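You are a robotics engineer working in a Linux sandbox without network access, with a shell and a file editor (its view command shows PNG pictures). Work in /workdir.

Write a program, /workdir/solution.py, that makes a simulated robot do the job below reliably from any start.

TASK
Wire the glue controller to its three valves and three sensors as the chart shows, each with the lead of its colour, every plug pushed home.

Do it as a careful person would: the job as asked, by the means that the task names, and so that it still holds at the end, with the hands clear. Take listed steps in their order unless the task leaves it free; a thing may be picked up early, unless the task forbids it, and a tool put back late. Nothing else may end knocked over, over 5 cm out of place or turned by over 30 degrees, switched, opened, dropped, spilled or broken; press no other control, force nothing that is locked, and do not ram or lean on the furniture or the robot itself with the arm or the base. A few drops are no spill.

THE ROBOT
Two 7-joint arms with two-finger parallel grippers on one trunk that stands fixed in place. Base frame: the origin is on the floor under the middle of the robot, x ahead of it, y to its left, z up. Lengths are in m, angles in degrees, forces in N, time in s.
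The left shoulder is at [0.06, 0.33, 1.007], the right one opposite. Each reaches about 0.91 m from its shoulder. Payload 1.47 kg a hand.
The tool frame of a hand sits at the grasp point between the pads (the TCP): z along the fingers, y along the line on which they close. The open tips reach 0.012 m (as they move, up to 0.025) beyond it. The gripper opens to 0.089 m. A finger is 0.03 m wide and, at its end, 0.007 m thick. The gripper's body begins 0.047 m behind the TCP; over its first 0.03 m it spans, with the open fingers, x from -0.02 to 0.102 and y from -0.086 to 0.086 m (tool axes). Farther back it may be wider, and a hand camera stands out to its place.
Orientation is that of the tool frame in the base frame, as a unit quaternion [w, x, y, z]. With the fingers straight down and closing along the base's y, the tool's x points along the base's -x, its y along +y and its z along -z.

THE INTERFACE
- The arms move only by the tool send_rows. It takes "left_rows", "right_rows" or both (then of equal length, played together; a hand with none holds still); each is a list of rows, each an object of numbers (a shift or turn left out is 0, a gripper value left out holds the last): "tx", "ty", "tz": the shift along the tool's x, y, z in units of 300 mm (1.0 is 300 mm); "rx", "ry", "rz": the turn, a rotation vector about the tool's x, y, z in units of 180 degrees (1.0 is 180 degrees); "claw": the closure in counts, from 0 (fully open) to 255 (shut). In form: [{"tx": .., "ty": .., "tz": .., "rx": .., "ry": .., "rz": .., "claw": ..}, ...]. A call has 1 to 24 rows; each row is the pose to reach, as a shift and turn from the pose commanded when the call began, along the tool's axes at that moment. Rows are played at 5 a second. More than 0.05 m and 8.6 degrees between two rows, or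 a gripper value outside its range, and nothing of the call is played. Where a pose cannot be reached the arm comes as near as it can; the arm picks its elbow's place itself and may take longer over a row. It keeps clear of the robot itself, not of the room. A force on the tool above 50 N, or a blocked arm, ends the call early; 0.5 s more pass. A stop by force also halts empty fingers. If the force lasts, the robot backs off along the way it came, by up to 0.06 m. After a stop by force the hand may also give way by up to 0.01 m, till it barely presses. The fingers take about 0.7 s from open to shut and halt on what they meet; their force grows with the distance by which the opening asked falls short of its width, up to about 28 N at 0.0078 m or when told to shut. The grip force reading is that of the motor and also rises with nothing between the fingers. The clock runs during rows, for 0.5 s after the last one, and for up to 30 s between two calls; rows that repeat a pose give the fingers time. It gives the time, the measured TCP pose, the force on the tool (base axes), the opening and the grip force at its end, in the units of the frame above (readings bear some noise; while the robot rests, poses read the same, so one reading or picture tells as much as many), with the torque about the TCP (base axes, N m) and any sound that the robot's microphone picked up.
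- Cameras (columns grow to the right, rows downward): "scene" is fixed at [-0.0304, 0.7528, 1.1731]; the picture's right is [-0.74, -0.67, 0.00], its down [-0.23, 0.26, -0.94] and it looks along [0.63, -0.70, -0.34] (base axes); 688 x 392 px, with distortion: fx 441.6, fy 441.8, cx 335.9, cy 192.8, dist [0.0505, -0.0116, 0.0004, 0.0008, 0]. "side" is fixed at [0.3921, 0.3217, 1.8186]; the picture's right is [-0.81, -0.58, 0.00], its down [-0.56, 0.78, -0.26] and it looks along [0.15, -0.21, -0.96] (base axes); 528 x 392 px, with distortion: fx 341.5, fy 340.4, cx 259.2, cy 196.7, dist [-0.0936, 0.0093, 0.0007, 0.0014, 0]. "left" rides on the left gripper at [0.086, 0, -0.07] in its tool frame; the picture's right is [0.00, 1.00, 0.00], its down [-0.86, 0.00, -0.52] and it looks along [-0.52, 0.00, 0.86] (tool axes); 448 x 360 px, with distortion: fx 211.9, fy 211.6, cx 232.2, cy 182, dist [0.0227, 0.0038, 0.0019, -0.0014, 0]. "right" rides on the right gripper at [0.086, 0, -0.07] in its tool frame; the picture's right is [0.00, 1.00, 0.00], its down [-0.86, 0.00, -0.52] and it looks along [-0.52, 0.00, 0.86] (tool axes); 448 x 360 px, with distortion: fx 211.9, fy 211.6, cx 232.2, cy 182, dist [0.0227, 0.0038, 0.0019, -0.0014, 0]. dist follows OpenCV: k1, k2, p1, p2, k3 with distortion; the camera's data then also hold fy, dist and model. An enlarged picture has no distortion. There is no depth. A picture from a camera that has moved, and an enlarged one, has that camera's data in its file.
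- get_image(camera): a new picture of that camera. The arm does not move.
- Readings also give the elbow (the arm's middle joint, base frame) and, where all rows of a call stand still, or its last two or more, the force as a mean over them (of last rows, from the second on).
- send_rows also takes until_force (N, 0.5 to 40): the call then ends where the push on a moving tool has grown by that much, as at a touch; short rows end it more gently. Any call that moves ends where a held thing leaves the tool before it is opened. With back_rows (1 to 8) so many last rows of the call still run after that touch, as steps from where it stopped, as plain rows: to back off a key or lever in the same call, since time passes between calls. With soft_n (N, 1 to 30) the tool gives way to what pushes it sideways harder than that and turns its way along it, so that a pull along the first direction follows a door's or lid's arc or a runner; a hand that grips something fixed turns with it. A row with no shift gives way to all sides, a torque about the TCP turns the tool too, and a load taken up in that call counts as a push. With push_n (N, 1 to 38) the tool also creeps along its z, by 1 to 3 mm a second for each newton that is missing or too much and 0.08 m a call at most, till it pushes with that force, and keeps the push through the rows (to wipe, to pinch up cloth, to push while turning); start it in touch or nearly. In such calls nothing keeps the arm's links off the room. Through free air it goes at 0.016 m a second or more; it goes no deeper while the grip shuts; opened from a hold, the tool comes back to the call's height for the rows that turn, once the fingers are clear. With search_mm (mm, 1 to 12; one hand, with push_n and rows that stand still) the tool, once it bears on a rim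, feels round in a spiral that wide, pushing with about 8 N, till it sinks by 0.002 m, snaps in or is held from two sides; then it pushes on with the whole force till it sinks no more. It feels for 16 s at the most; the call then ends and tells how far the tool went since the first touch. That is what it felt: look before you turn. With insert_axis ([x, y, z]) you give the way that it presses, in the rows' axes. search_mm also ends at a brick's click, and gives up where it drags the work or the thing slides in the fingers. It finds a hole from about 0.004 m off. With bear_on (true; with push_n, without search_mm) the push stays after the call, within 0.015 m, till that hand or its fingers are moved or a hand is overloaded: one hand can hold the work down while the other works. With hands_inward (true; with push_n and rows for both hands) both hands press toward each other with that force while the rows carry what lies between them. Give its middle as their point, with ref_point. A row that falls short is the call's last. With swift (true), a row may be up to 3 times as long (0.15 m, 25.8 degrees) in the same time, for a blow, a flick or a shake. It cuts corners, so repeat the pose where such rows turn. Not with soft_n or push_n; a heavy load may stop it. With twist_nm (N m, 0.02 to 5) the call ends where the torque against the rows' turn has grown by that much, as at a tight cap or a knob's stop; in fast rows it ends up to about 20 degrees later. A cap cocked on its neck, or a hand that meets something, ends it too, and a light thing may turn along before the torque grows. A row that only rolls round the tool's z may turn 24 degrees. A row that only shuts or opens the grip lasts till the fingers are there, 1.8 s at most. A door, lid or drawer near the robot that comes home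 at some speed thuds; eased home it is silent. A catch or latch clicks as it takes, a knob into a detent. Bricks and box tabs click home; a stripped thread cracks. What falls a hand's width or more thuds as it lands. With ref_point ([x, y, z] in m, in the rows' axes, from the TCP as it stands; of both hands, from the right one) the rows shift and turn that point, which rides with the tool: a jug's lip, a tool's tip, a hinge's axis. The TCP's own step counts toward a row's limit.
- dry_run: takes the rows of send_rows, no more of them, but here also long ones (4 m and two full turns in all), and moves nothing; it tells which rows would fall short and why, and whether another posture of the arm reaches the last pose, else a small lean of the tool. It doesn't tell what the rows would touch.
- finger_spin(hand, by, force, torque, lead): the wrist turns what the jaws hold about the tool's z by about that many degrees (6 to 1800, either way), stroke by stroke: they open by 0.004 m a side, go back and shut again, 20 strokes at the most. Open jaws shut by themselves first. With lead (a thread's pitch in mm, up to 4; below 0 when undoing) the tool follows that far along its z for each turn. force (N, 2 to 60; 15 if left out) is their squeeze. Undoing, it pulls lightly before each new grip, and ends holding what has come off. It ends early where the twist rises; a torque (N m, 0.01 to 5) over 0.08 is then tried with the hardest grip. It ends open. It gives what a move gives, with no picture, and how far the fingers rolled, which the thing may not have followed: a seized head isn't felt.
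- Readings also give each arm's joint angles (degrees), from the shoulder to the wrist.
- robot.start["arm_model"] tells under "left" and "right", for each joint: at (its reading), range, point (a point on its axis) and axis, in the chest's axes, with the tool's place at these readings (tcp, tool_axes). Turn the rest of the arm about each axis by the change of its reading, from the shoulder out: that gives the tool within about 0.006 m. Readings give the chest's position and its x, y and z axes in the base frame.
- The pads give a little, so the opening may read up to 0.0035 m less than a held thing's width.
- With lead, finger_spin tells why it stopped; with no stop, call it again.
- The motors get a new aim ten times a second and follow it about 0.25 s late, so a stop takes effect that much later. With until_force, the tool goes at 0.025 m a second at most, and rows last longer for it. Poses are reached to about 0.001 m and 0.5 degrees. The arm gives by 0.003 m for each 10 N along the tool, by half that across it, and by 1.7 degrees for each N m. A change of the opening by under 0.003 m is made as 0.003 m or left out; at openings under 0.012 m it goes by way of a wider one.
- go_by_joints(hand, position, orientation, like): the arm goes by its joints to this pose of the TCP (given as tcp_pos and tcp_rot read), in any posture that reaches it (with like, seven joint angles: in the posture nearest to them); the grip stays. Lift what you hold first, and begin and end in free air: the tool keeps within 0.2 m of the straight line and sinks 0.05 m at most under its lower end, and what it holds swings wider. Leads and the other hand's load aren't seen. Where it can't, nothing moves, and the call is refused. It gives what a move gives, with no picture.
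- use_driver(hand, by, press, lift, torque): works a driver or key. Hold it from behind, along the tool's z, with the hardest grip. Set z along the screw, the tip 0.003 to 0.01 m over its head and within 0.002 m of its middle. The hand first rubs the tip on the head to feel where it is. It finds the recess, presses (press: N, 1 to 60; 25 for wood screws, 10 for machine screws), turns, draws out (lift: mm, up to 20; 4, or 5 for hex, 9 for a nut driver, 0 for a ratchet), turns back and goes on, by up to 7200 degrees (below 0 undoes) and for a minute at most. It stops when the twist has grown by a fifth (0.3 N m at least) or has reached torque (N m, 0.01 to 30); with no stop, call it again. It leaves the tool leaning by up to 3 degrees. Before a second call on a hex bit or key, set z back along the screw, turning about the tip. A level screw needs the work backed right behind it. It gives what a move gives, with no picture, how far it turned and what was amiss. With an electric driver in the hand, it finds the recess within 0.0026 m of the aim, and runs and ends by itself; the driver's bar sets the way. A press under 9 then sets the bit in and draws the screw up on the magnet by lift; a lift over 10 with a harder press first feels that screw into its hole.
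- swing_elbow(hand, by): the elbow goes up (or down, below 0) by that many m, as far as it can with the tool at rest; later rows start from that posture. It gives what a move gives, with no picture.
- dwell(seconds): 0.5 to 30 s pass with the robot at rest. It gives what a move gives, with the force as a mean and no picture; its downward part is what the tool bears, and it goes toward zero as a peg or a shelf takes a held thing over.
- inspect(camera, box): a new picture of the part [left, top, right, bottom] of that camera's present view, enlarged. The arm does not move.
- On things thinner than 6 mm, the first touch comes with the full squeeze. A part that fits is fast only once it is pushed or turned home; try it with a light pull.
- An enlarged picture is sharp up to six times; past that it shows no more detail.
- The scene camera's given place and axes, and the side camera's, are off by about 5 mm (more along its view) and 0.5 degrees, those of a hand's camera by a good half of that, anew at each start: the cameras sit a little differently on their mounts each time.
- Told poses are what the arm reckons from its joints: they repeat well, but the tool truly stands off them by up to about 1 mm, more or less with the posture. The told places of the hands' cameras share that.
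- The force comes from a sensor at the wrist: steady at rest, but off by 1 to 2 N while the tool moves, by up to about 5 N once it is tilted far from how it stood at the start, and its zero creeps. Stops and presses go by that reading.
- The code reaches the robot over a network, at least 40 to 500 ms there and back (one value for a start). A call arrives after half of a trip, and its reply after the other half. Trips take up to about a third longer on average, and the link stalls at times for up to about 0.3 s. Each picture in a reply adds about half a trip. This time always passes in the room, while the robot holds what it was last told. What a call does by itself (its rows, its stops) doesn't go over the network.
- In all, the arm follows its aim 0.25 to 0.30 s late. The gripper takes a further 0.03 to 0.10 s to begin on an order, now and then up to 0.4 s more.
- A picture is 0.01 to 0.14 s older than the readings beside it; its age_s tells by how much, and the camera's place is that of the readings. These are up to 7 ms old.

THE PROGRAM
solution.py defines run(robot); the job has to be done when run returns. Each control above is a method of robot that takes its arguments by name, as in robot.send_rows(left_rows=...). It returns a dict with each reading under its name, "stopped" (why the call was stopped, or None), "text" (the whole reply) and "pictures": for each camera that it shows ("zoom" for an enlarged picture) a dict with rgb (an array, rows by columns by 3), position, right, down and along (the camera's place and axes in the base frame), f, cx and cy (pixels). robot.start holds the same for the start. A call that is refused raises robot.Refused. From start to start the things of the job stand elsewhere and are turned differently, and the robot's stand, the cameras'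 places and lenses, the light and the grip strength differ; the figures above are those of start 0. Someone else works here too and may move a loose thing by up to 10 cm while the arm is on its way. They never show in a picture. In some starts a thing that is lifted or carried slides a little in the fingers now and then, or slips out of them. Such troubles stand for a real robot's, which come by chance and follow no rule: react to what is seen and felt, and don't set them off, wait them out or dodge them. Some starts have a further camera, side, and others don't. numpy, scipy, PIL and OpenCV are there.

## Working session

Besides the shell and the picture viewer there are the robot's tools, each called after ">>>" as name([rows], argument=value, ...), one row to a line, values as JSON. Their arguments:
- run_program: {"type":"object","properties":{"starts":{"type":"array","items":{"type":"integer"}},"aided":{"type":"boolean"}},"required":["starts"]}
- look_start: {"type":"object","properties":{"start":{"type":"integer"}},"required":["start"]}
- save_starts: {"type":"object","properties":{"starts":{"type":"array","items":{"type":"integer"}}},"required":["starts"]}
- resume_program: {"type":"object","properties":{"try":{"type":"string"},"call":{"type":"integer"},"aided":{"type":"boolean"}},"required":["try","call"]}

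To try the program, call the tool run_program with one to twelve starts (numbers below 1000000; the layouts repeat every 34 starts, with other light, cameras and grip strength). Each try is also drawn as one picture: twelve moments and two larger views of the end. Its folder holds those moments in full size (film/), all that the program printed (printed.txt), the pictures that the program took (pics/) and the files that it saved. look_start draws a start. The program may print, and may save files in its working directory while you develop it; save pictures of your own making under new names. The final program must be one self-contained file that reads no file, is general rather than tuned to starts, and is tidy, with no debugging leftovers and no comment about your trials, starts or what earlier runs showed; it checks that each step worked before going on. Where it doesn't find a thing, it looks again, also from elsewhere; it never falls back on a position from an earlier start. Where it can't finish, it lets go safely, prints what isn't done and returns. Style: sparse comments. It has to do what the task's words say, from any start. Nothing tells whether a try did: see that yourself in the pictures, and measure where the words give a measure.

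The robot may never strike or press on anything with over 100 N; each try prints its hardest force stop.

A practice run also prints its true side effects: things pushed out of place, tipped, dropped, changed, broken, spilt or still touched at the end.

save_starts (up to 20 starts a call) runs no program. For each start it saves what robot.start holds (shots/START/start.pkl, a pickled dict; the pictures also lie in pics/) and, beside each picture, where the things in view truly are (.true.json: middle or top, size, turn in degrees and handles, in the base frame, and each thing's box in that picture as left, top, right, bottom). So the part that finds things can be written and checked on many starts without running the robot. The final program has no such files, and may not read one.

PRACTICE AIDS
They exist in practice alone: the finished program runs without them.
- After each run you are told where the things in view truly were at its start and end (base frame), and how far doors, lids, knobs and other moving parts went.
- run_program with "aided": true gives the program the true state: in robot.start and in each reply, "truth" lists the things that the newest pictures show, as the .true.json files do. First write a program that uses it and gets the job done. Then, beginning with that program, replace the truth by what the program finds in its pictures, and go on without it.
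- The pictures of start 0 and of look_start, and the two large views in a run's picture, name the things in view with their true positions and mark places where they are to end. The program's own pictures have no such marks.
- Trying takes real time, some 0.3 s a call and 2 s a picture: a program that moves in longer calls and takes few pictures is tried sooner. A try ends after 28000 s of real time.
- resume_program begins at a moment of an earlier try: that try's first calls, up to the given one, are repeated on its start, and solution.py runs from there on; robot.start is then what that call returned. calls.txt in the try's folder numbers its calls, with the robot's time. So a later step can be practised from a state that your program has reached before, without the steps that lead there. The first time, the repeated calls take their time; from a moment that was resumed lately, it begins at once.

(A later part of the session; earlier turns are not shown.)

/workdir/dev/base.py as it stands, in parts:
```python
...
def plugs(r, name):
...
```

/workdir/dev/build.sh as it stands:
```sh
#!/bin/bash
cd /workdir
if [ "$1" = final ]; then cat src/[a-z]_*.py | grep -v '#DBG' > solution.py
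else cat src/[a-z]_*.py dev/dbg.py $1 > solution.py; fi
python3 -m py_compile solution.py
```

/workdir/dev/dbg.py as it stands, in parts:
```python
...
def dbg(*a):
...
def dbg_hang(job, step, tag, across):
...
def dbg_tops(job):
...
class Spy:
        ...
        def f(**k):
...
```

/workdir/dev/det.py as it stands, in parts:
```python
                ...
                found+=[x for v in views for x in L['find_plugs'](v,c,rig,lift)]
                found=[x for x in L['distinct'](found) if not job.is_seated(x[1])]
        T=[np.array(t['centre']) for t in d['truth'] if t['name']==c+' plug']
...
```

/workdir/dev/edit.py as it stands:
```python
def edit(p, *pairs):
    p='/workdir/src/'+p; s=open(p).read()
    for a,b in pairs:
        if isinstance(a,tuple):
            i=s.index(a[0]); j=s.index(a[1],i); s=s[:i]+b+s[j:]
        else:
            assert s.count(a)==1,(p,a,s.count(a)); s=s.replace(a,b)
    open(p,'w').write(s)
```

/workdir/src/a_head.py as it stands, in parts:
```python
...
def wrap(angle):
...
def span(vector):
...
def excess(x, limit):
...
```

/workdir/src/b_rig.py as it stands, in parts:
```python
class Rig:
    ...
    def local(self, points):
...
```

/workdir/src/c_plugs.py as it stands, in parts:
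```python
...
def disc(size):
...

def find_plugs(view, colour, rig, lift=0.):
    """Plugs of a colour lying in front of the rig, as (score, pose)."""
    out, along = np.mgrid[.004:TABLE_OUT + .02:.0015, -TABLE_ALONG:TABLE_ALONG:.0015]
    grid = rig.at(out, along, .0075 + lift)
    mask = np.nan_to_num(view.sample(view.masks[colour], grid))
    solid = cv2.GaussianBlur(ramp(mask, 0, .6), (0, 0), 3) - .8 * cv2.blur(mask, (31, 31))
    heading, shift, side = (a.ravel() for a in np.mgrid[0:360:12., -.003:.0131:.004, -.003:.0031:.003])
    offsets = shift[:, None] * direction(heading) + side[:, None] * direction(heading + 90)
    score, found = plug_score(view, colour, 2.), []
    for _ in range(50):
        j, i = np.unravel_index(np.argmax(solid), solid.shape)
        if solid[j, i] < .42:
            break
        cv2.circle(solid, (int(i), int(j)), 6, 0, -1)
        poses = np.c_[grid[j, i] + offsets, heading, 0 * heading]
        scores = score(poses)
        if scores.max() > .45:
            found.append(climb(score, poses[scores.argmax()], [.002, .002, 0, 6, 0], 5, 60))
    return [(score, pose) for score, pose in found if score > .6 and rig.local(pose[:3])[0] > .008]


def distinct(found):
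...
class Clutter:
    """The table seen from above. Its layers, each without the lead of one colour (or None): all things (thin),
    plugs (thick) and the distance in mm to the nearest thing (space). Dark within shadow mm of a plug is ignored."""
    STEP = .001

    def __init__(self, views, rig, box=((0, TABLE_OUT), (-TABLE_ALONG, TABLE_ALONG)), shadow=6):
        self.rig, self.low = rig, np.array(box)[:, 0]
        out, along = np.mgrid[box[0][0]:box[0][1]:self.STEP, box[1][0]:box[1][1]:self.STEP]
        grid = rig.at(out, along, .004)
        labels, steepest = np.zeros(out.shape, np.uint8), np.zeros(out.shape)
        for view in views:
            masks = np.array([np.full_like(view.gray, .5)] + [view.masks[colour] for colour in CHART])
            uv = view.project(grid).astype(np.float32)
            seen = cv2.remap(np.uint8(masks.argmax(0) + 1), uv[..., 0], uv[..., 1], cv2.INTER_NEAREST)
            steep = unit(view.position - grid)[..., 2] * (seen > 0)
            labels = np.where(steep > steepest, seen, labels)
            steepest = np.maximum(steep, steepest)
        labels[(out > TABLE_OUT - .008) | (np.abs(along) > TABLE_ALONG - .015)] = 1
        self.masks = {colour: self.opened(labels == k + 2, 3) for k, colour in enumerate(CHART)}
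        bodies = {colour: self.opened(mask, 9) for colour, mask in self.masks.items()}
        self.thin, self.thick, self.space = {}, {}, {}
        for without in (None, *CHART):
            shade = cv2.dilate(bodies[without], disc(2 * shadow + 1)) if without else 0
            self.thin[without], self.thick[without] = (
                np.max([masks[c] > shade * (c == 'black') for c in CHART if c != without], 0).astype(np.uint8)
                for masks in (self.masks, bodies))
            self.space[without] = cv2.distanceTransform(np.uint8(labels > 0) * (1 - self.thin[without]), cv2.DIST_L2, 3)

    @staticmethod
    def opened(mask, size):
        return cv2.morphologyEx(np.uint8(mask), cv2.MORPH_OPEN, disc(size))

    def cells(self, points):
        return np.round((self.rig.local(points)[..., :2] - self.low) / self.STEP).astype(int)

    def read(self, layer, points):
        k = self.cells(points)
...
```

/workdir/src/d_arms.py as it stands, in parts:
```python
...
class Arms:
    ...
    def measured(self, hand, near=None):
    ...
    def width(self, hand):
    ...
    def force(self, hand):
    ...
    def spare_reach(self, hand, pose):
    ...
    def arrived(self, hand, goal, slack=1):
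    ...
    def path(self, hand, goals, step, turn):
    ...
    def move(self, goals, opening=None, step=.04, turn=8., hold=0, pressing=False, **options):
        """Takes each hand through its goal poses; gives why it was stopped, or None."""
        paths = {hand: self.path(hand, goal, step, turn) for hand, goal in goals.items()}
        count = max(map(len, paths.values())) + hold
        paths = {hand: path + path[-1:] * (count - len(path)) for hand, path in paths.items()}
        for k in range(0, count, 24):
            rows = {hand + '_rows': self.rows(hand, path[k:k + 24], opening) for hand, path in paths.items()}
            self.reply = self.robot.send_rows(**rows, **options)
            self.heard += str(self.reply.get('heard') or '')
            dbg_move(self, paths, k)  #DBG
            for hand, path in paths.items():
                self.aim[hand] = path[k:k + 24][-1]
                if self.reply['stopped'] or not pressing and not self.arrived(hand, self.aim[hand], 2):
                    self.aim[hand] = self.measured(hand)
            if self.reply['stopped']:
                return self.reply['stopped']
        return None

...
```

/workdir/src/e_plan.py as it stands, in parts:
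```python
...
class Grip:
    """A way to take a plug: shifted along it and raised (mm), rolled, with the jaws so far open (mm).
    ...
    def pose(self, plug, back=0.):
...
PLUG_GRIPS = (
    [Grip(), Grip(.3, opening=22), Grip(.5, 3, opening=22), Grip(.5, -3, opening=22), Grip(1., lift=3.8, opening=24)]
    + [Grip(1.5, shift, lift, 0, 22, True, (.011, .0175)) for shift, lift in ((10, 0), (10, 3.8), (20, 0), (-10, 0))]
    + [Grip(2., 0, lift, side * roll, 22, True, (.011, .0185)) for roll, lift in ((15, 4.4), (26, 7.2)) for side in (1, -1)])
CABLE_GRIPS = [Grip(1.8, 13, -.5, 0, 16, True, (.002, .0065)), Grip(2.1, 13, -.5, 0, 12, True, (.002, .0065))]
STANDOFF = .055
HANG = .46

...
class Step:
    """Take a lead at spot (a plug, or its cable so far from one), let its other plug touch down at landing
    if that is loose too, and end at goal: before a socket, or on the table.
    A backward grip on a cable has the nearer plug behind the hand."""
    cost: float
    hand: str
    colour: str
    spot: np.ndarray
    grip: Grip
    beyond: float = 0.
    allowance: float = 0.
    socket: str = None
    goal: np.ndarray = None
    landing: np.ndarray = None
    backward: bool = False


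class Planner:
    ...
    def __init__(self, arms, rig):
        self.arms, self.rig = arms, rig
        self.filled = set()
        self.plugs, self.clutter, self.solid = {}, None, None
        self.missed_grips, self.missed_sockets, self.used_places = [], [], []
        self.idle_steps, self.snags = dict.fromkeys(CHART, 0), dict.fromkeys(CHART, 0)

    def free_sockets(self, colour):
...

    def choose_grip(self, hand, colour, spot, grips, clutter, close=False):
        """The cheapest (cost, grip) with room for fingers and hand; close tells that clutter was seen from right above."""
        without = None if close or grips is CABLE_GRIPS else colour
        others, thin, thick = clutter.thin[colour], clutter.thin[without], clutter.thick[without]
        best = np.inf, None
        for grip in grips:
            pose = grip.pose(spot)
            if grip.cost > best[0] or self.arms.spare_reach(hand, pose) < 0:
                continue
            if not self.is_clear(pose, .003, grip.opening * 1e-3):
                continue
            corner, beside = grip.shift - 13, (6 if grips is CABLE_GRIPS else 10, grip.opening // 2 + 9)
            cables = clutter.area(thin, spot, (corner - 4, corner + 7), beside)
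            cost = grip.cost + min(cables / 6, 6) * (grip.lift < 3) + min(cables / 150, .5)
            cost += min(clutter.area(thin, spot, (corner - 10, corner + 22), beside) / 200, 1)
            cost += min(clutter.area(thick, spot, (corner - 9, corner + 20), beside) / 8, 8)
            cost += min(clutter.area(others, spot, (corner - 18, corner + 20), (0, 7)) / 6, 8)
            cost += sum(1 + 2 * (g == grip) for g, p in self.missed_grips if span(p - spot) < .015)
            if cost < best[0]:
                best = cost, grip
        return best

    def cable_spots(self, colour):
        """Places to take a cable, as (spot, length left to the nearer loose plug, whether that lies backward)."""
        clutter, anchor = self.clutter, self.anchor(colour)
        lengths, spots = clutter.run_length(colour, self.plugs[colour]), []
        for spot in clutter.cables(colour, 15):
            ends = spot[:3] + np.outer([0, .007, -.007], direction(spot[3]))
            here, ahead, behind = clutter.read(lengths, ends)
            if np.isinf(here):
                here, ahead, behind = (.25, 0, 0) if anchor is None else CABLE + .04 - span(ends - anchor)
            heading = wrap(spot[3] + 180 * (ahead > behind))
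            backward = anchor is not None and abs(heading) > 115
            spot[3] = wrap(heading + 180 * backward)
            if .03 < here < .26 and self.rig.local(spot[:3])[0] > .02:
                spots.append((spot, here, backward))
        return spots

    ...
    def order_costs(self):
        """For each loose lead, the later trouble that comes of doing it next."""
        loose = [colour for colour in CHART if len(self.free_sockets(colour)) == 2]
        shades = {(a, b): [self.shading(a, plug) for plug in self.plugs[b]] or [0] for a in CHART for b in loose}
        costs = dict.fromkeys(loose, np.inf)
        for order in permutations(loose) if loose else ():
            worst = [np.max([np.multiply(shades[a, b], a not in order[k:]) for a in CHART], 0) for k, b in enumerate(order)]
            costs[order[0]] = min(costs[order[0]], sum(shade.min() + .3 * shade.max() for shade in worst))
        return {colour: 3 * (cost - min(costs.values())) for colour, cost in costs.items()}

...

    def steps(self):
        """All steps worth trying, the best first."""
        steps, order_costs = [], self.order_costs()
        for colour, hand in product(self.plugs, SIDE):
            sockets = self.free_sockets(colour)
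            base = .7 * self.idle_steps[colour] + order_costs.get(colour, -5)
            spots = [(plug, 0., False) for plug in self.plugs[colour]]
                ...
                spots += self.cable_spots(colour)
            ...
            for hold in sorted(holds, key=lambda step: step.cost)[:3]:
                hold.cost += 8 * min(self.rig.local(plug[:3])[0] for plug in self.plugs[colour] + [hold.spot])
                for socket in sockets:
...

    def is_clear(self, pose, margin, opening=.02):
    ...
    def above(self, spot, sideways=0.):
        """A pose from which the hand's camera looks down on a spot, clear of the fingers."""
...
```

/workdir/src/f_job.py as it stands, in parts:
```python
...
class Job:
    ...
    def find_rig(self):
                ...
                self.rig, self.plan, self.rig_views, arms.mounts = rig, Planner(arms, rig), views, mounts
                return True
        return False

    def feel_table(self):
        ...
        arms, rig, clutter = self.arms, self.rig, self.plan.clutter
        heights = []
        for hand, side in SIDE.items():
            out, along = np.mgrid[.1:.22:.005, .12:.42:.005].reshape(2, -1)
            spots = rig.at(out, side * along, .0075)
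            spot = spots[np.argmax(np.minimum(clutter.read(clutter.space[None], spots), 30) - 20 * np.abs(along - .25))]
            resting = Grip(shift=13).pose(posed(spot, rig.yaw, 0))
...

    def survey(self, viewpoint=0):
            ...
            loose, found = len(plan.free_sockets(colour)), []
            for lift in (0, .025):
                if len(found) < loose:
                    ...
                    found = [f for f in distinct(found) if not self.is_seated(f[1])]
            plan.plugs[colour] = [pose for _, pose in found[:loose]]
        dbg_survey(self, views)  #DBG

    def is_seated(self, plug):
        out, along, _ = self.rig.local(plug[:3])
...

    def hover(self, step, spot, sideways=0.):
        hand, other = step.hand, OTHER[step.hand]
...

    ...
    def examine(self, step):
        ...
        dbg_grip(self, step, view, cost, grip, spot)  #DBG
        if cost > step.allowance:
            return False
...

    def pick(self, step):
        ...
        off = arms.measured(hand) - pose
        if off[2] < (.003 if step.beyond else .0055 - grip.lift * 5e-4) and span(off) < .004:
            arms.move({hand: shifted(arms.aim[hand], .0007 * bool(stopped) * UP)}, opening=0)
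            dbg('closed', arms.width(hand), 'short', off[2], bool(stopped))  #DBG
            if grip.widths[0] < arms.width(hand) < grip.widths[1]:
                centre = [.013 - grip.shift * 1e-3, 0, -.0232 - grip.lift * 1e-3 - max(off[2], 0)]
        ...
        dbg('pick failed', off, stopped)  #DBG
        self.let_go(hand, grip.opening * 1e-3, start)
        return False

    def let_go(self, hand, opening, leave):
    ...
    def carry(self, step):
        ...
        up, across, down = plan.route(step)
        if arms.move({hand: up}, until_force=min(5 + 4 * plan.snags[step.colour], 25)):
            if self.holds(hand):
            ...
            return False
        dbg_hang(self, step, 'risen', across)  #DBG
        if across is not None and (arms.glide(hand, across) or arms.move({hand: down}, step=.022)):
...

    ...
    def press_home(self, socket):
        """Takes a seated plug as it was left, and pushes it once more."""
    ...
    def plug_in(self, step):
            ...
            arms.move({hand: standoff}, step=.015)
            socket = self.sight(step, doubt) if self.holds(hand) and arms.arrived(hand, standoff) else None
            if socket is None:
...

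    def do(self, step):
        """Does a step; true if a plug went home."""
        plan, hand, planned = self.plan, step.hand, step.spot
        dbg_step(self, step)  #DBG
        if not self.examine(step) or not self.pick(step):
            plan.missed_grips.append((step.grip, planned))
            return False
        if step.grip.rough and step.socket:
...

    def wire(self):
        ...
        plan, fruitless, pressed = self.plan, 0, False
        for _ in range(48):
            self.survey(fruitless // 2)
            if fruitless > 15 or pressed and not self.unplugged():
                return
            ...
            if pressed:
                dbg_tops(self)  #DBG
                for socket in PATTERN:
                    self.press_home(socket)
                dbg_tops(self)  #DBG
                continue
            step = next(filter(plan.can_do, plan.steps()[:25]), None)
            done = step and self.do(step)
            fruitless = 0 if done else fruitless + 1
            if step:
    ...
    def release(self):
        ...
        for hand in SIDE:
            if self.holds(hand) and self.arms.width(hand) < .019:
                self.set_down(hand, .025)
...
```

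View /tmp/a.png

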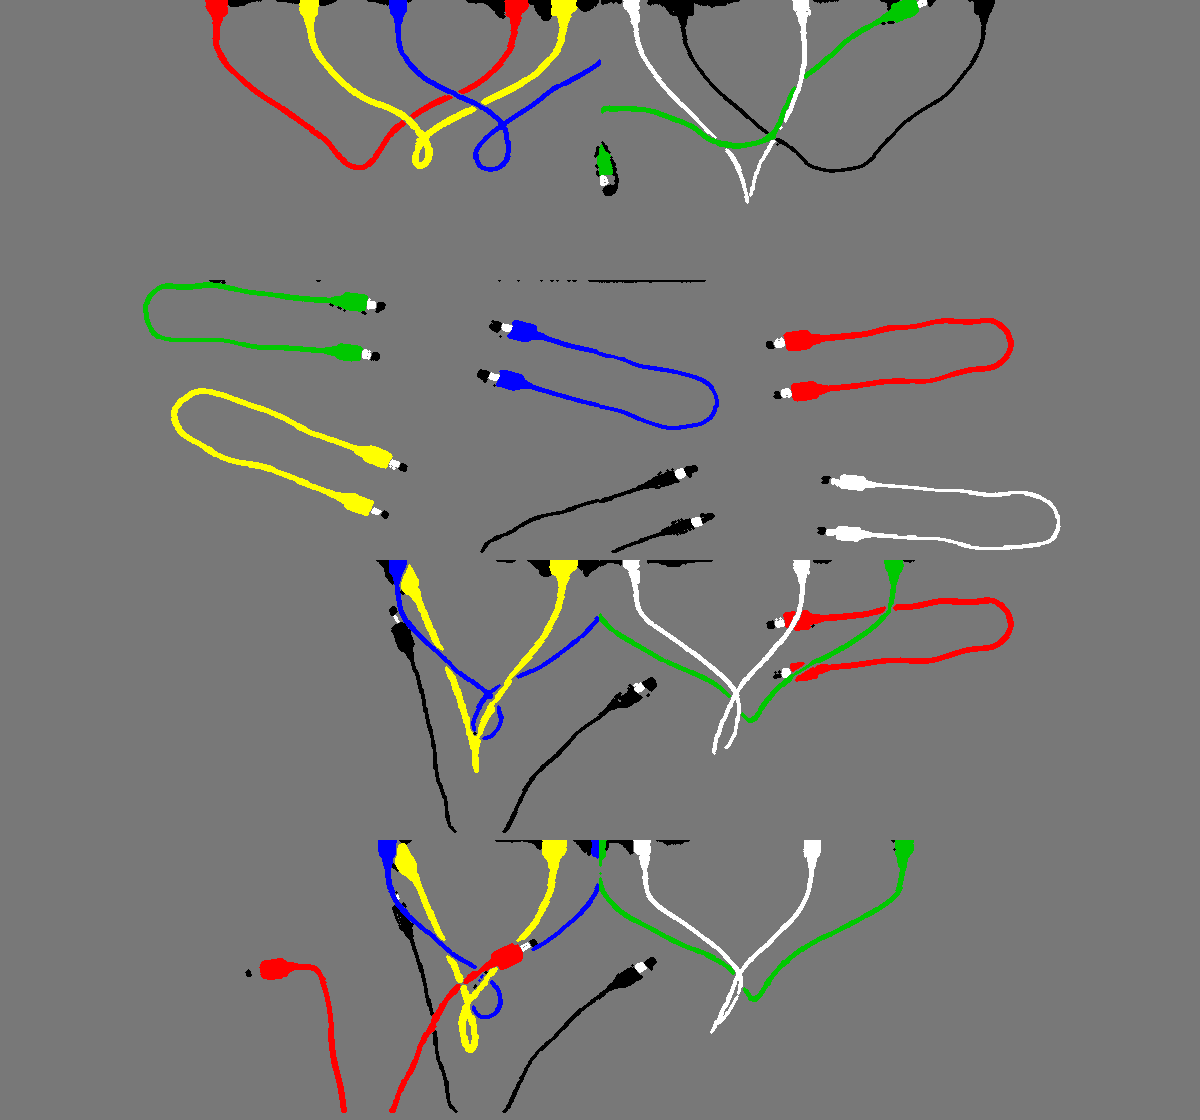

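```bash
cd /workdir; python3 - <<'E'
import sys; sys.path.insert(0,'dev')
from edit import edit
edit('c_plugs.py',
(('''    """The table seen from above.''','    STEP = .001'),'''    """The table seen from above. Its layers, by colour: that lead (masks) and its plugs (bodies), the other leads (thin)
    and their plugs (thick), and the distance in mm to them (space). Shade and shine within halo mm of a plug are its own."""
'''),
("shadow=6):","halo=9):"),
(("        bodies = {colour: self.opened","    @staticmethod"),'''        self.bodies = {colour: self.opened(mask, 9) for colour, mask in self.masks.items()}
        self.thin, self.thick, self.space = {}, {}, {}
        for colour in CHART:
            own = cv2.dilate(self.bodies[colour], disc(2 * halo + 1))
            self.thin[colour], self.thick[colour] = (
                np.max([masks[c] > own * (c in ('black', 'white')) for c in CHART if c != colour], 0)
                for masks in (self.masks, self.bodies))
            self.space[colour] = cv2.distanceTransform(np.uint8((labels > 0) & ~self.thin[colour]), cv2.DIST_L2, 3)

'''),
("def find_plugs(view, colour, rig, lift=0.):","def find_plugs(view, colour, rig, lift=0., least=.6):"),
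("        if scores.max() > .45:","        if scores.max() > least - .15:"),
("if score > .6 and","if score > least and"))

edit('d_arms.py',
(("            for hand, path in paths.items():\n                self.aim[hand] = path[k","            if self.reply['stopped']:\n                return self.reply"),'''            for hand, path in paths.items():
                aim, reached = path[k:k + 24][-1], self.measured(hand, path[k][3])
                if self.reply['stopped'] or not pressing and not self.arrived(hand, aim, 2):
                    aim = min((self.measured(hand, pose[3]) for pose in path[k:k + 24]), key=lambda pose: abs(pose[3] - reached[3]))
                self.aim[hand] = aim
'''))
E
sed -n '/def move/,/def glide/p' src/d_arms.py
```

```text
    def move(self, goals, opening=None, step=.04, turn=8., hold=0, pressing=False, **options):
        """Takes each hand through its goal poses; gives why it was stopped, or None."""
        paths = {hand: self.path(hand, goal, step, turn) for hand, goal in goals.items()}
        count = max(map(len, paths.values())) + hold
        paths = {hand: path + path[-1:] * (count - len(path)) for hand, path in paths.items()}
        for k in range(0, count, 24):
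            rows = {hand + '_rows': self.rows(hand, path[k:k + 24], opening) for hand, path in paths.items()}
            self.reply = self.robot.send_rows(**rows, **options)
            self.heard += str(self.reply.get('heard') or '')
            dbg_move(self, paths, k)  #DBG
            for hand, path in paths.items():
                aim, reached = path[k:k + 24][-1], self.measured(hand, path[k][3])
                if self.reply['stopped'] or not pressing and not self.arrived(hand, aim, 2):
                    aim = min((self.measured(hand, pose[3]) for pose in path[k:k + 24]), key=lambda pose: abs(pose[3] - reached[3]))
                self.aim[hand] = aim
            if self.reply['stopped']:
                return self.reply['stopped']
        return None

    def glide(self, hand, goal):
```

```bash
cd /workdir; python3 - <<'E'
import sys; sys.path.insert(0,'dev')
from edit import edit
edit('d_arms.py',
(("            for hand, path in paths.items():\n                aim, reached","            if self.reply['stopped']:\n                return self.reply"),'''            for hand, path in paths.items():
                played = path[k:k + 24]
                self.aim[hand], reached = played[-1], self.measured(hand, played[len(played) // 2][3])
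                if self.reply['stopped'] or not pressing and not self.arrived(hand, played[-1], 2):
                    self.aim[hand] = reached
                elif not pressing and np.linalg.norm((reached - played[-1])[:3]) > .002:
                    self.aim[hand] = np.r_[reached[:3], played[-1][3:]]
'''),
("    def glide(self","""    def pull(self, hand, goals, limit):
        \"\"\"Follows the goals, but turns back where something holds the hand back; true if it got there.\"\"\"
        zero, last = self.force(hand), self.aim[hand]
        path, done = [last] + self.path(hand, goals, .03, 7.), 0
        while self.move({hand: path[min(done + 1, len(path) - 1):]}, until_force=limit):
            if self.width(hand) < .002:
                return False
            here = self.aim[hand]
            done += np.linalg.norm((path[done:] - here) * np.repeat([1, .002], 3), axis=1).argmin()
            dbg('   tug', (self.force(hand) - zero).round(1), (here - last)[:3].round(3), done, len(path))  #DBG
            if np.linalg.norm(self.force(hand) - zero) > .8 * limit or np.linalg.norm((here - last)[:3]) < .015:
                self.move({hand: path[max(done - 1, 0)::-1]})
                return False
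            last = here
        return True

    def glide(self"""))

edit('e_plan.py',
("self.missed_grips, self.missed_sockets, self.used_places = [], [], []","self.missed_grips, self.missed_sockets, self.used_places, self.crowded = [], [], [], []"),
("    backward: bool = False\n","    backward: bool = False\n    alone: bool = False\n"),
("    A backward grip on a cable has the nearer plug behind the hand.","    A backward grip on a cable has the nearer plug behind the hand; alone tells that nothing lies by the fingers."),
(("    def choose_grip(","    def cable_spots("),'''    @staticmethod
    def crowding(colour, spot, grip, clutter, close):
        """How much is in the way of the fingers; close tells that clutter was seen from right above."""
        corner, edge, cable = grip.shift - 13, grip.opening // 2 + 9, grip in CABLE_GRIPS

        def beside(others, own, rear, front):
            strip = corner + rear, corner + front
            area = clutter.area(others[colour], spot, strip, (6 if cable else 10, edge))
            return area + (close or cable) * clutter.area(own[colour], spot, strip, (6 if cable else 13, edge))

        cables = beside(clutter.thin, clutter.masks, -4, 7)
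        return (min(cables / 6, 6) * (grip.lift < 3) + min(cables / 150, .5)
                + min(beside(clutter.thin, clutter.masks, -10, 22) / 200, 1)
                + min(beside(clutter.thick, clutter.bodies, -9, 20) / 8, 8)
                + min(clutter.area(clutter.thin[colour], spot, (corner - 18, corner + 20), (0, 7)) / 6, 8))

    def choose_grip(self, hand, colour, spot, grips, clutter, close=False):
        """The cheapest (cost, grip) with room for the fingers and the hand."""
        best = np.inf, None
        for grip in grips:
            pose = grip.pose(spot)
            if grip.cost < best[0] and self.arms.spare_reach(hand, pose) > 0 and self.is_clear(pose, .003, grip.opening * 1e-3):
                cost = grip.cost + self.crowding(colour, spot, grip, clutter, close)
                cost += sum(1 + 2 * (g == grip) for g, p in self.missed_grips if span(p - spot) < .015)
                if cost < best[0]:
                    best = cost, grip
        return max([best[0]] + [cost for cost, p in self.crowded if span(p - spot) < .012 and not close]), best[1]

'''),
(("            backward = anchor is not None and","        return spots"),'''            backward = abs(heading) > 115
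            spot[3] = wrap(heading + 180 * backward)
            by_anchor = anchor is not None and span(spot[:3] - anchor) < min(here, .11)
            if .03 < here < .26 and self.rig.local(spot[:3])[0] > .02 and not by_anchor:
                spots.append((spot, here, backward))
'''),
(("            worst = [np.max(","        return {colour: 3"),'''            piled = [sum(np.multiply(shades[a, b], a not in order[k:]) for a in CHART) for k, b in enumerate(order)]
            costs[order[0]] = min(costs[order[0]], sum(shade.min() + .3 * shade.max() for shade in piled))
'''),
(("    def steps(self):","                hold.cost += 8 * min"),'''    def holds(self, hand, colour, spots, grips):
        """The two best ways to take a lead at one of some spots."""
        holds = []
        for spot, beyond, backward in spots:
            cost, grip = self.choose_grip(hand, colour, spot, grips, self.clutter)
            if grip:
                total = cost + 12 * beyond + excess(abs(wrap(spot[3])), 120) / 40
                holds.append(Step(total, hand, colour, spot, grip, beyond, cost + 2.5, backward=backward))
        return sorted(holds, key=lambda step: step.cost)[:2]

    def steps(self):
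        """All steps worth trying, the best first."""
        steps, order_costs = [], self.order_costs()
        for colour, hand in product(self.plugs, SIDE):
            sockets = self.free_sockets(colour)
            holds = self.holds(hand, colour, [(plug, 0., False) for plug in self.plugs[colour]], PLUG_GRIPS)
            if not holds or holds[0].cost > 1.5 or self.idle_steps[colour] or self.stalled:
                holds += self.holds(hand, colour, self.cable_spots(colour), CABLE_GRIPS)
            for hold in holds:
                hold.cost += .5 * self.idle_steps[colour] + order_costs.get(colour, -8)
'''),
("        self.idle_steps, self.snags =","        self.stalled = False\n        self.idle_steps, self.snags ="),
("if not holds or holds[0].cost > 1.5 or self.idle_steps[colour] or self.stalled:","if not holds or holds[0].cost > 1.5 or self.stalled:"),
)

edit('f_job.py',
("clutter.read(clutter.space[None], spots)","clutter.read(space, spots)"),
("        heights = []\n","        heights, space = [], np.min(list(clutter.space.values()), 0)\n"),
(("            for lift in (0, .025):","            plan.plugs[colour] = [pose"),'''            for lift, least in ((0, .6), (.025, .6), (0, .45))[:3 - viewpoint % 2]:
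                if len(found) < loose:
                    found += [f for view in views for f in find_plugs(view, colour, rig, lift, least)]
                    found = [f for f in distinct(found) if not self.is_seated(colour, f[1])]
'''),
(("    def is_seated(","    def hover("),'''    def is_seated(self, colour, plug):
        out, along, _ = self.rig.local(plug[:3])
        sockets = self.plan.filled & set(PATTERN if colour in ('black', 'white') else CHART[colour])
        near = any(abs(along - self.rig.along[socket]) < .05 for socket in sockets)
        return near and out < .03 and abs(wrap(plug[3] - self.rig.yaw)) < 25

'''),
(("        if cost > step.allowance:","        return True\n\n    def pick"),'''        if grip is None:
            self.plan.missed_grips.append((step.grip, step.spot))
            return False
        if cost > step.allowance:
            self.plan.crowded.append((cost, step.spot))
            return False
        step.spot, step.grip = spot, grip
        step.alone = not step.beyond and self.plan.crowding(step.colour, spot, grip, clutter, True) < .5
'''),
("        if off[2] < (.003 if step.beyond else .0055 - grip.lift * 5e-4) and span(off) < .004:","        if off[2] < .0055 - grip.lift * 5e-4 and span(off) < .004:"),
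("            if grip.widths[0] < arms.width(hand) < grip.widths[1]:","            if grip.widths[0] < arms.width(hand) < (DIAGONAL if step.alone else grip.widths[1]):"),
("        self.let_go(hand, grip.opening * 1e-3, start)\n","        self.plan.missed_grips.append((grip, step.spot))\n        self.let_go(hand, grip.opening * 1e-3, start)\n"),
(("        if arms.move({hand: up}, until_force","        dbg_hang(self, step, 'risen'"),'''        plan.crowded = []
        if not arms.pull(hand, up, min(6 + 4 * plan.snags[step.colour], 26)):
            if self.holds(hand):
                dbg('SNAG', arms.force(hand))  #DBG
                plan.snags[step.colour] += 1
                plan.missed_grips.append((step.grip, step.spot))
            return False
'''),
("arms.arrived(hand, standoff) else None","arms.arrived(hand, standoff, 3) else None"),
("""        plan, hand, planned = self.plan, step.hand, step.spot
""","""        plan, hand = self.plan, step.hand
"""),
("""            plan.missed_grips.append((step.grip, planned))
""",""),
("        for _ in range(48):","        for _ in range(64):"),
("fruitless > 15 or","fruitless > 20 or"),
("            step = next(filter(plan.can_do, plan.steps()[:25]), None)\n","            step = next(filter(plan.can_do, plan.steps()[:25]), None)\n            plan.stalled = step is None\n"),
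("self.arms.width(hand) < .019","self.arms.width(hand) < DIAGONAL"),
)
edit('e_plan.py',("STANDOFF = .055\n","DIAGONAL = .0216\nSTANDOFF = .055\n"),
("True, (.002, .0065)), Grip(2.1, 13, -.5, 0, 12, True, (.002, .0065))]","True, (.002, .005)), Grip(2.1, 13, -.5, 0, 12, True, (.002, .005))]"))
E
sed -i 's/job.is_seated(x\[1\])/job.is_seated(c,x[1])/' dev/det.py
dev/build.sh; python3 dev/plan_off.py runs/020_start10/{031,095,157,220,410,437,492}_map.pkl runs/020_start9/607_map.pkl runs/020_start12/{032,094,157}_map.pkl | grep -v spare | cut -c1-200; grep -h closed runs/020*/log.txt | awk '{print $4}' | sort | uniq -c | tr '\n' ' '
```

```text
runs/020_start10/031_map.pkl load 0.3 plan 1.1 x [0.581 0.021 0.792] set()
   red:(88 -215 93),(129 -215 93) yellow:(228 249 288),(179 276 288) blue:(96 28 77),(48 14 76) green:(145 173 299),(101 197 300) white:(194 -182 103),(239 -192 107) black:(172 -83 279),(222 -91 282)
    red right cost 1.2 (129 -215 93) sh0 li0 ro0 op29 beyond 0.00 -> port 1 landing (100 350 81)
    red right cost 1.2 (88 -215 93) sh0 li0 ro0 op29 beyond 0.00 -> port 1 landing (100 350 81)
    green left cost 1.3 (101 197 300) sh0 li0 ro0 op29 beyond 0.00 -> port 4 landing (110 260 84)
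    green left cost 1.3 (145 173 299) sh0 li0 ro0 op29 beyond 0.00 -> port 4 landing (120 260 86)
    red right cost 2.4 (129 -215 93) sh0 li0 ro0 op29 beyond 0.00 -> (110 -280 -90) landing (150 50 98)
    red right cost 2.4 (88 -215 93) sh0 li0 ro0 op29 beyond 0.00 -> (100 -280 -60) landing (150 50 97)
runs/020_start10/095_map.pkl load 0.2 plan 0.9 x [0.581 0.021 0.792] {'valve A', 'port 1'}
   yellow:(228 249 287),(178 275 289) blue:(96 28 77),(47 14 77) green:(143 172 298),(102 198 299) white:(193 -182 104),(238 -192 107) black:(221 -92 279),(172 -82 280)
    black right cost 1.5 (172 -82 280) sh0 li0 ro0 op29 beyond 0.00 -> port 6 landing (100 -330 -80)
    black right cost 1.5 (221 -92 279) sh0 li0 ro0 op29 beyond 0.00 -> port 6 landing (100 -330 -80)
    green left cost 1.5 (143 172 298) sh0 li0 ro0 op29 beyond 0.00 -> port 4 landing (110 -280 -83)
    white right cost 1.6 (193 -182 104) sh0 li0 ro0 op29 beyond 0.00 -> port 5 landing (130 -290 -87)
    white right cost 1.6 (238 -192 107) sh0 li0 ro0 op29 beyond 0.00 -> port 5 landing (130 -290 -87)
    white right cost 1.7 (193 -182 104) sh0 li0 ro0 op29 beyond 0.00 -> photo eye landing (130 -430 -87)
runs/020_start10/157_map.pkl load 0.2 plan 0.7 x [0.581 0.021 0.792] {'valve A', 'photo eye', 'port 5', 'port 1'}
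   yellow:(228 250 287),(178 276 289) blue:(48 15 75),(96 29 76) green:(102 198 300),(144 172 298) black:(211 -85 291),(172 -83 278)
    green left cost 1.4 (144 172 298) sh0 li0 ro0 op29 beyond 0.00 -> port 4 landing (130 -280 -88)
    black right cost 1.5 (172 -83 278) sh0 li0 ro0 op29 beyond 0.00 -> port 6 landing (130 -330 -87)
    black right cost 1.5 (211 -85 291) sh0 li0 ro0 op29 beyond 0.00 -> port 6 landing (130 -330 -87)
    green left cost 1.6 (102 198 300) sh0 li0 ro0 op22 beyond 0.00 -> port 4 landing (100 -280 -81)
    black left cost 1.8 (172 -83 278) sh0 li0 ro0 op29 beyond 0.00 -> port 6 landing (130 -330 -87)
    black left cost 1.8 (211 -85 291) sh0 li0 ro0 op29 beyond 0.00 -> port 6 landing (130 -330 -87)
runs/020_start10/220_map.pkl load 0.2 plan 0.9 x [0.581 0.021 0.792] {'port 2', 'valve B', 'photo eye', 'port 5', 'valve A', 'port 1'}
   blue:(96 29 77),(47 17 73) green:(101 197 297),(141 169 298) black:(172 -83 278),(210 -86 289)
    black right cost 1.5 (172 -83 278) sh0 li0 ro0 op29 beyond 0.00 -> port 6 landing (130 -330 -87)
    black right cost 1.5 (210 -86 289) sh0 li0 ro0 op29 beyond 0.00 -> port 6 landing (130 -330 -87)
    black left cost 1.8 (172 -83 278) sh0 li0 ro0 op29 beyond 0.00 -> port 6 landing (130 -330 -87)
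    black left cost 1.8 (210 -86 289) sh0 li0 ro0 op29 beyond 0.00 -> port 6 landing (130 -330 -87)
    black right cost 1.9 (172 -83 278) sh0 li0 ro0 op29 beyond 0.00 -> pressure landing (130 -250 85)
    black right cost 1.9 (210 -86 289) sh0 li0 ro0 op29 beyond 0.00 -> pressure landing (130 -250 85)
runs/020_start10/410_map.pkl load 0.2 plan 0.5 x [0.581 0.021 0.792] {'pressure', 'photo eye', 'valve C', 'valve A', 'port 6', 'port 2', 'valve B', 'port 3', 'port 5', 'port 1'}
   green:(170 -7 193),(9 -308 292)
    green right cost 2.0 (170 -7 193) sh0 li0 ro0 op29 beyond 0.00 -> encoder landing (100 -480 -78)
    green right cost 2.4 (170 -7 193) sh0 li0 ro0 op29 beyond 0.00 -> port 4 landing (100 -270 -81)
    green left cost 2.7 (170 -7 193) sh0 li0 ro0 op29 beyond 0.00 -> port 4 landing (100 -270 -81)
    green left cost 3.7 (170 -7 193) sh0 li0 ro0 op29 beyond 0.00 -> (160 -60 60) landing (150 -390 -85)
    green right cost 3.7 (170 -7 193) sh0 li0 ro0 op29 beyond 0.00 -> (110 -440 90) landing (110 -480 -90)
    green left cost 5.3 (60 -225 -49) sh13 li-0.5 ro0 op12 rough beyond 0.10 -> (120 -460 -90) landing (120 -410 90)
runs/020_start10/437_map.pkl load 0.2 plan 0.1 x [0.581 0.021 0.792] {'pressure', 'photo eye', 'valve C', 'valve A', 'port 6', 'port 2', 'valve B', 'port 3', 'port 5', 'port 1'}
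   green:(88 -325 89),(165 -471 184)
    green right cost 2.1 (88 -325 89) sh0 li3.8 ro0 op24 beyond 0.00 -> encoder landing (130 -0 88)
    green right cost 2.2 (165 -471 184) sh0 li0 ro0 op29 beyond 0.00 -> encoder landing (130 -0 88)
    green right cost 2.8 (88 -325 89) sh0 li3.8 ro0 op24 beyond 0.00 -> port 4 landing (110 -270 -83)
    green right cost 3.0 (165 -471 184) sh0 li0 ro0 op29 beyond 0.00 -> port 4 landing (110 -270 -83)
    green right cost 3.8 (88 -325 89) sh0 li3.8 ro0 op24 beyond 0.00 -> (130 -410 90) landing (130 -480 -90)
    green right cost 3.9 (165 -471 184) sh0 li0 ro0 op29 beyond 0.00 -> (130 -470 -90) landing (130 -400 90)
runs/020_start10/492_map.pkl load 0.2 plan 0.0 x [0.581 0.021 0.792] {'pressure', 'photo eye', 'valve C', 'valve A', 'port 6', 'port 2', 'valve B', 'port 3', 'port 5', 'encoder', 'port 1'}
   green:(156 -79 121)
    green right cost -6.7 (156 -79 121) sh0 li0 ro0 op29 beyond 0.00 -> port 4 landing -
    green left cost -6.4 (156 -79 121) sh0 li0 ro0 op29 beyond 0.00 -> port 4 landing -
    green left cost -4.2 (156 -79 121) sh0 li0 ro0 op29 beyond 0.00 -> (130 10 105) landing -
    green right cost -4.2 (156 -79 121) sh0 li0 ro0 op29 beyond 0.00 -> (130 10 105) landing -
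runs/020_start9/607_map.pkl load 0.3 plan 0.3 x [0.631 0.02  0.792] {'photo eye', 'valve C', 'pressure', 'valve A', 'port 6', 'port 4', 'port 3', 'port 5', 'encoder', 'port 1'}
   yellow:(243 269 181),(222 250 205)
    yellow left cost 2.8 (222 250 205) sh0 li0 ro0 op29 beyond 0.00 -> valve B landing (100 480 78)
    yellow left cost 3.0 (222 250 205) sh0 li0 ro0 op29 beyond 0.00 -> port 2 landing (90 270 76)
    yellow left cost 3.5 (243 269 181) sh0 li0 ro0 op29 beyond 0.00 -> valve B landing (100 480 78)
    yellow left cost 3.6 (243 269 181) sh0 li0 ro0 op29 beyond 0.00 -> port 2 landing (90 270 76)
    yellow left cost 4.4 (222 250 205) sh0 li0 ro0 op29 beyond 0.00 -> (130 390 60) landing (160 60 -93)
    yellow left cost 5.0 (243 269 181) sh0 li0 ro0 op29 beyond 0.00 -> (130 390 60) landing (160 60 -93)
runs/020_start12/032_map.pkl load 0.3 plan 1.2 x [ 0.631 -0.13   0.792] set()
   red:(91 -269 75),(42 -282 76) yellow:(220 189 287),(173 204 287) blue:(112 7 88),(62 4 87) green:(50 126 269),(100 127 269) white:(189 -234 59),(233 -209 59) black:(194 39 291),(240 20 291)
    green right cost 0.7 (100 127 269) sh0 li0 ro0 op29 beyond 0.00 -> port 4 landing (100 200 80)
    blue right cost 0.9 (112 7 88) sh0 li0 ro0 op29 beyond 0.00 -> port 3 landing (120 -190 -85)
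    green left cost 1.0 (100 127 269) sh0 li0 ro0 op29 beyond 0.00 -> port 4 landing (100 200 80)
    green right cost 1.0 (100 127 269) sh0 li0 ro0 op29 beyond 0.00 -> encoder landing (170 -50 97)
    red right cost 1.5 (91 -269 75) sh0 li0 ro0 op29 beyond 0.00 -> port 1 landing (130 410 88)
    white right cost 1.7 (189 -234 59) sh0 li0 ro0 op29 beyond 0.00 -> port 5 landing (150 -300 -93)
runs/020_start12/094_map.pkl load 0.2 plan 1.3 x [ 0.631 -0.13   0.792] {'valve B', 'port 2'}
   red:(90 -269 76),(42 -281 76) blue:(62 4 88),(112 7 88) green:(50 126 269),(100 127 267) white:(189 -235 59),(233 -209 58) black:(194 38 290),(241 20 291)
    red right cost 0.8 (90 -269 76) sh0 li0 ro0 op29 beyond 0.00 -> port 1 landing (130 400 88)
    blue right cost 0.9 (112 7 88) sh0 li0 ro0 op29 beyond 0.00 -> port 3 landing (120 -190 -85)
    white right cost 1.7 (189 -235 59) sh0 li0 ro0 op29 beyond 0.00 -> port 5 landing (150 -300 -93)
    white right cost 1.7 (233 -209 58) sh0 li0 ro0 op29 beyond 0.00 -> port 5 landing (150 -300 -93)
    white right cost 1.8 (233 -209 58) sh0 li0 ro0 op29 beyond 0.00 -> photo eye landing (150 100 92)
    white right cost 1.8 (189 -235 59) sh0 li0 ro0 op29 beyond 0.00 -> photo eye landing (150 100 92)
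runs/020_start12/157_map.pkl load 0.2 plan 1.0 x [ 0.631 -0.13   0.792] {'valve A', 'valve B', 'port 2', 'port 1'}
   blue:(112 7 87),(62 4 87) green:(49 126 270) white:(189 -234 60),(233 -209 59) black:(240 20 291),(194 38 291)
    blue right cost 0.9 (112 7 87) sh0 li0 ro0 op29 beyond 0.00 -> port 3 landing (120 -190 -85)
    white right cost 1.5 (189 -234 60) sh0 li0 ro0 op29 beyond 0.00 -> port 5 landing (130 -290 -88)
    white right cost 1.6 (233 -209 59) sh0 li0 ro0 op29 beyond 0.00 -> port 5 landing (130 -290 -88)
    white right cost 1.6 (189 -234 60) sh0 li0 ro0 op29 beyond 0.00 -> photo eye landing (120 -430 -85)
    white right cost 1.6 (233 -209 59) sh0 li0 ro0 op29 beyond 0.00 -> photo eye landing (120 -430 -85)
    blue right cost 2.2 (112 7 87) sh0 li0 ro0 op29 beyond 0.00 -> (100 -130 -90) landing (160 100 107)
      1 0.0000       1 0.0004       2 0.0028       1 0.0031       5 0.0032       5 0.0035       3 0.0037       1 0.0038       2 0.0039      11 0.0150      13 0.0151      48 0.0152       1 0.0155       4 0.0156       5 0.0157       1 0.0159       2 0.0160       2 0.0164       2 0.0168       2 0.0175       1 0.0208 
```

```bash
cd /workdir; python3 - <<'E'
import sys; sys.path.insert(0,'dev')
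from edit import edit
edit('d_arms.py',("self.move({hand: path[max(done - 1, 0)::-1]})","self.move({hand: [here] + path[1:done][::-1]})"))
edit('f_job.py',("""                dbg_tops(self)  #DBG
                for socket in PATTERN:
                    self.press_home(socket)
                dbg_tops(self)  #DBG
""","""                for socket in PATTERN:
                    self.press_home(socket)
"""))
E
dev/build.sh; grep -h '   press' runs/020_start12/log.txt | head -70 | cut -c1-110
```

```text
[592 1324]    press valve A [-0.3 -0.9  0.1] 0.0152 [-0.9  0.1  0.1] 
[593 1325]    press valve A [-8.2 -0.5  3.4] 0.0152 [-0.7  0.   0.2] 
[594 1327]    press valve A [-12.6  -0.4   3.5] 0.0152 [-0.1  0.1  0.1] 
[595 1328]    press valve A [-17.    0.1   4.2] 0.0152 [0.  0.  0.2] 
[596 1330]    press valve A [-21.3   0.5   4.9] 0.0152 [0.2 0.  0.4] 
[603 1343]    press valve B [0.2 0.2 0.1] 0.0156 [-0.5  0.   0.3] 
[604 1344]    press valve B [-7.4  1.6  2.9] 0.0156 [-0.4 -0.1  0.4] 
[605 1346]    press valve B [-13.    2.3   4.9] 0.0152 [-0.3 -0.1  0.5] 
[606 1348]    press valve B [-17.1   2.    4.3] 0.0152 [-0.2  0.   0.6] 
[607 1349]    press valve B [-21.9   1.4   4.9] 0.0152 [-0.1  0.1  0.7] 
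[614 1361]    press valve C [-0.1  0.   0.1] 0.0152 [-0.4  0.2 -0.2] 
[615 1363]    press valve C [-7.2  2.3  3. ] 0.0152 [-0.3  0.  -0.1] 
[616 1365]    press valve C [-11.6   2.3   3.2] 0.0152 [-0.1  0.   0. ] 
[617 1366]    press valve C [-16.4   2.4   3.5] 0.0152 [0.  0.  0.2] 
[618 1368]    press valve C [-20.9   2.8   4. ] 0.0152 [0.1 0.1 0.1] 
[625 1384]    press port 1 [-0.1  0.   0.1] 0.0152 [-0.1 -0.1  0.4] 
[626 1386]    press port 1 [-6.5 -1.7  2. ] 0.0152 [ 0.  -0.1  0.6] 
[627 1387]    press port 1 [-10.   -3.2   3.6] 0.0152 [1.  0.1 0.5] 
[628 1389]    press port 1 [-15.4  -3.3   3.7] 0.0152 [1.1 0.  0.7] 
[629 1390]    press port 1 [-20.8  -4.2   4.7] 0.0152 [1.2 0.1 0.8] 
[636 1408]    press port 2 [-0.3  0.3  0.2] 0.0152 [-0.2 -0.2  0.3] 
[637 1409]    press port 2 [-4.7  2.3  1.5] 0.0152 [-0.2 -0.2  0.3] 
[638 1411]    press port 2 [-9.1  3.2  2.7] 0.0152 [ 0.3 -0.2  0.5] 
[639 1412]    press port 2 [-13.    3.7   3.2] 0.0152 [1.1 0.  0.9] 
[640 1414]    press port 2 [-17.3   4.3   4.4] 0.0152 [1.3 0.  1.1] 
[641 1415]    press port 2 [-20.3   4.2   3.1] 0.0152 [1.5 0.1 1.3] 
[648 1428]    press port 3 [-0.3  0.2 -0.3] 0.0152 [ 0.   0.4 -0.5] 
[649 1429]    press port 3 [-4.5  2.1  1.2] 0.0152 [ 0.1  0.3 -0.4] 
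[650 1431]    press port 3 [-10.9   4.6   3.1] 0.0152 [ 0.2  0.1 -0.2] 
[651 1432]    press port 3 [-14.9   4.3   2.9] 0.0152 [ 0.4  0.2 -0.1] 
[652 1434]    press port 3 [-18.5   4.9   2.7] 0.0152 [0.5 0.  0.3] 
[659 1450]    press port 4 [-0.5 -0.6 -0.1] 0.0152 [ 0.1 -0.3  0.2] 
[660 1451]    press port 4 [-7.4 -0.9  2.4] 0.0152 [ 0.2 -0.3  0.3] 
[661 1453]    press port 4 [-11.9  -1.7   3.2] 0.0152 [0.7 0.  0.4] 
[662 1454]    press port 4 [-18.6  -2.7   5.7] 0.0152 [0.8 0.1 0.5] 
[669 1466]    press port 5 [-0.1  0.1  0.1] 0.0152 [ 0.  -0.5  0.3] 
[670 1468]    press port 5 [-7.  -0.6  3. ] 0.0152 [ 0.1 -0.4  0.4] 
[671 1470]    press port 5 [-11.4  -1.9   3.4] 0.0152 [ 0.5 -0.3  0.5] 
[672 1471]    press port 5 [-17.5  -1.5   4.3] 0.0152 [ 0.9 -0.2  0.7] 
[673 1473]    press port 5 [-21.4  -1.7   4.8] 0.0152 [ 1.  -0.1  0.8] 
[680 1485]    press port 6 [-0.4  0.1 -0.3] 0.0152 [ 0.5 -0.1  0.2] 
[681 1486]    press port 6 [-5.1 -0.6  1.9] 0.0152 [ 0.5 -0.1  0.3] 
[682 1488]    press port 6 [-10.5  -0.4   4.1] 0.0152 [1.1 0.  0.5] 
[683 1490]    press port 6 [-16.4  -0.4   5.6] 0.0152 [1.2 0.  0.7] 
[684 1491]    press port 6 [-19.2  -1.4   4.5] 0.0152 [1.4 0.1 0.8] 
[691 1504]    press photo eye [-0.3  0.3  0. ] 0.0152 [-0.2  0.   0.6] 
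[692 1505]    press photo eye [-7.2  0.8  3.1] 0.0152 [0.  0.  0.8] 
[693 1507]    press photo eye [-11.3   0.5   5.3] 0.0152 [0.6 0.1 0.8] 
[694 1508]    press photo eye [-15.8  -0.3   4.9] 0.0152 [1.  0.2 1.1] 
[695 1510]    press photo eye [-21.9   0.4   6.5] 0.0152 [1.3 0.2 1.6] 
[702 1522]    press encoder [-0.5  0.1  0.2] 0.0152 [-0.1  0.1  0.3] 
[703 1524]    press encoder [-7.4  1.1  3.1] 0.0152 [0.  0.1 0.5] 
[704 1526]    press encoder [-11.1   1.3   3.5] 0.0152 [0.6 0.1 0.7] 
[705 1527]    press encoder [-18.9   1.4   5.2] 0.0152 [0.7 0.1 0.8] 
[712 1540]    press pressure [-0.4  0.1  0.2] 0.0152 [-0.4 -0.3 -0.1] 
[713 1541]    press pressure [-6.6  1.7  1.1] 0.0152 [-0.3 -0.3  0.1] 
[714 1543]    press pressure [-12.1   1.3   3.1] 0.0152 [-0.2 -0.3  0.2] 
[715 1544]    press pressure [-19.6   1.6   6.3] 0.0152 [ 0.  -0.3  0.2] 
```

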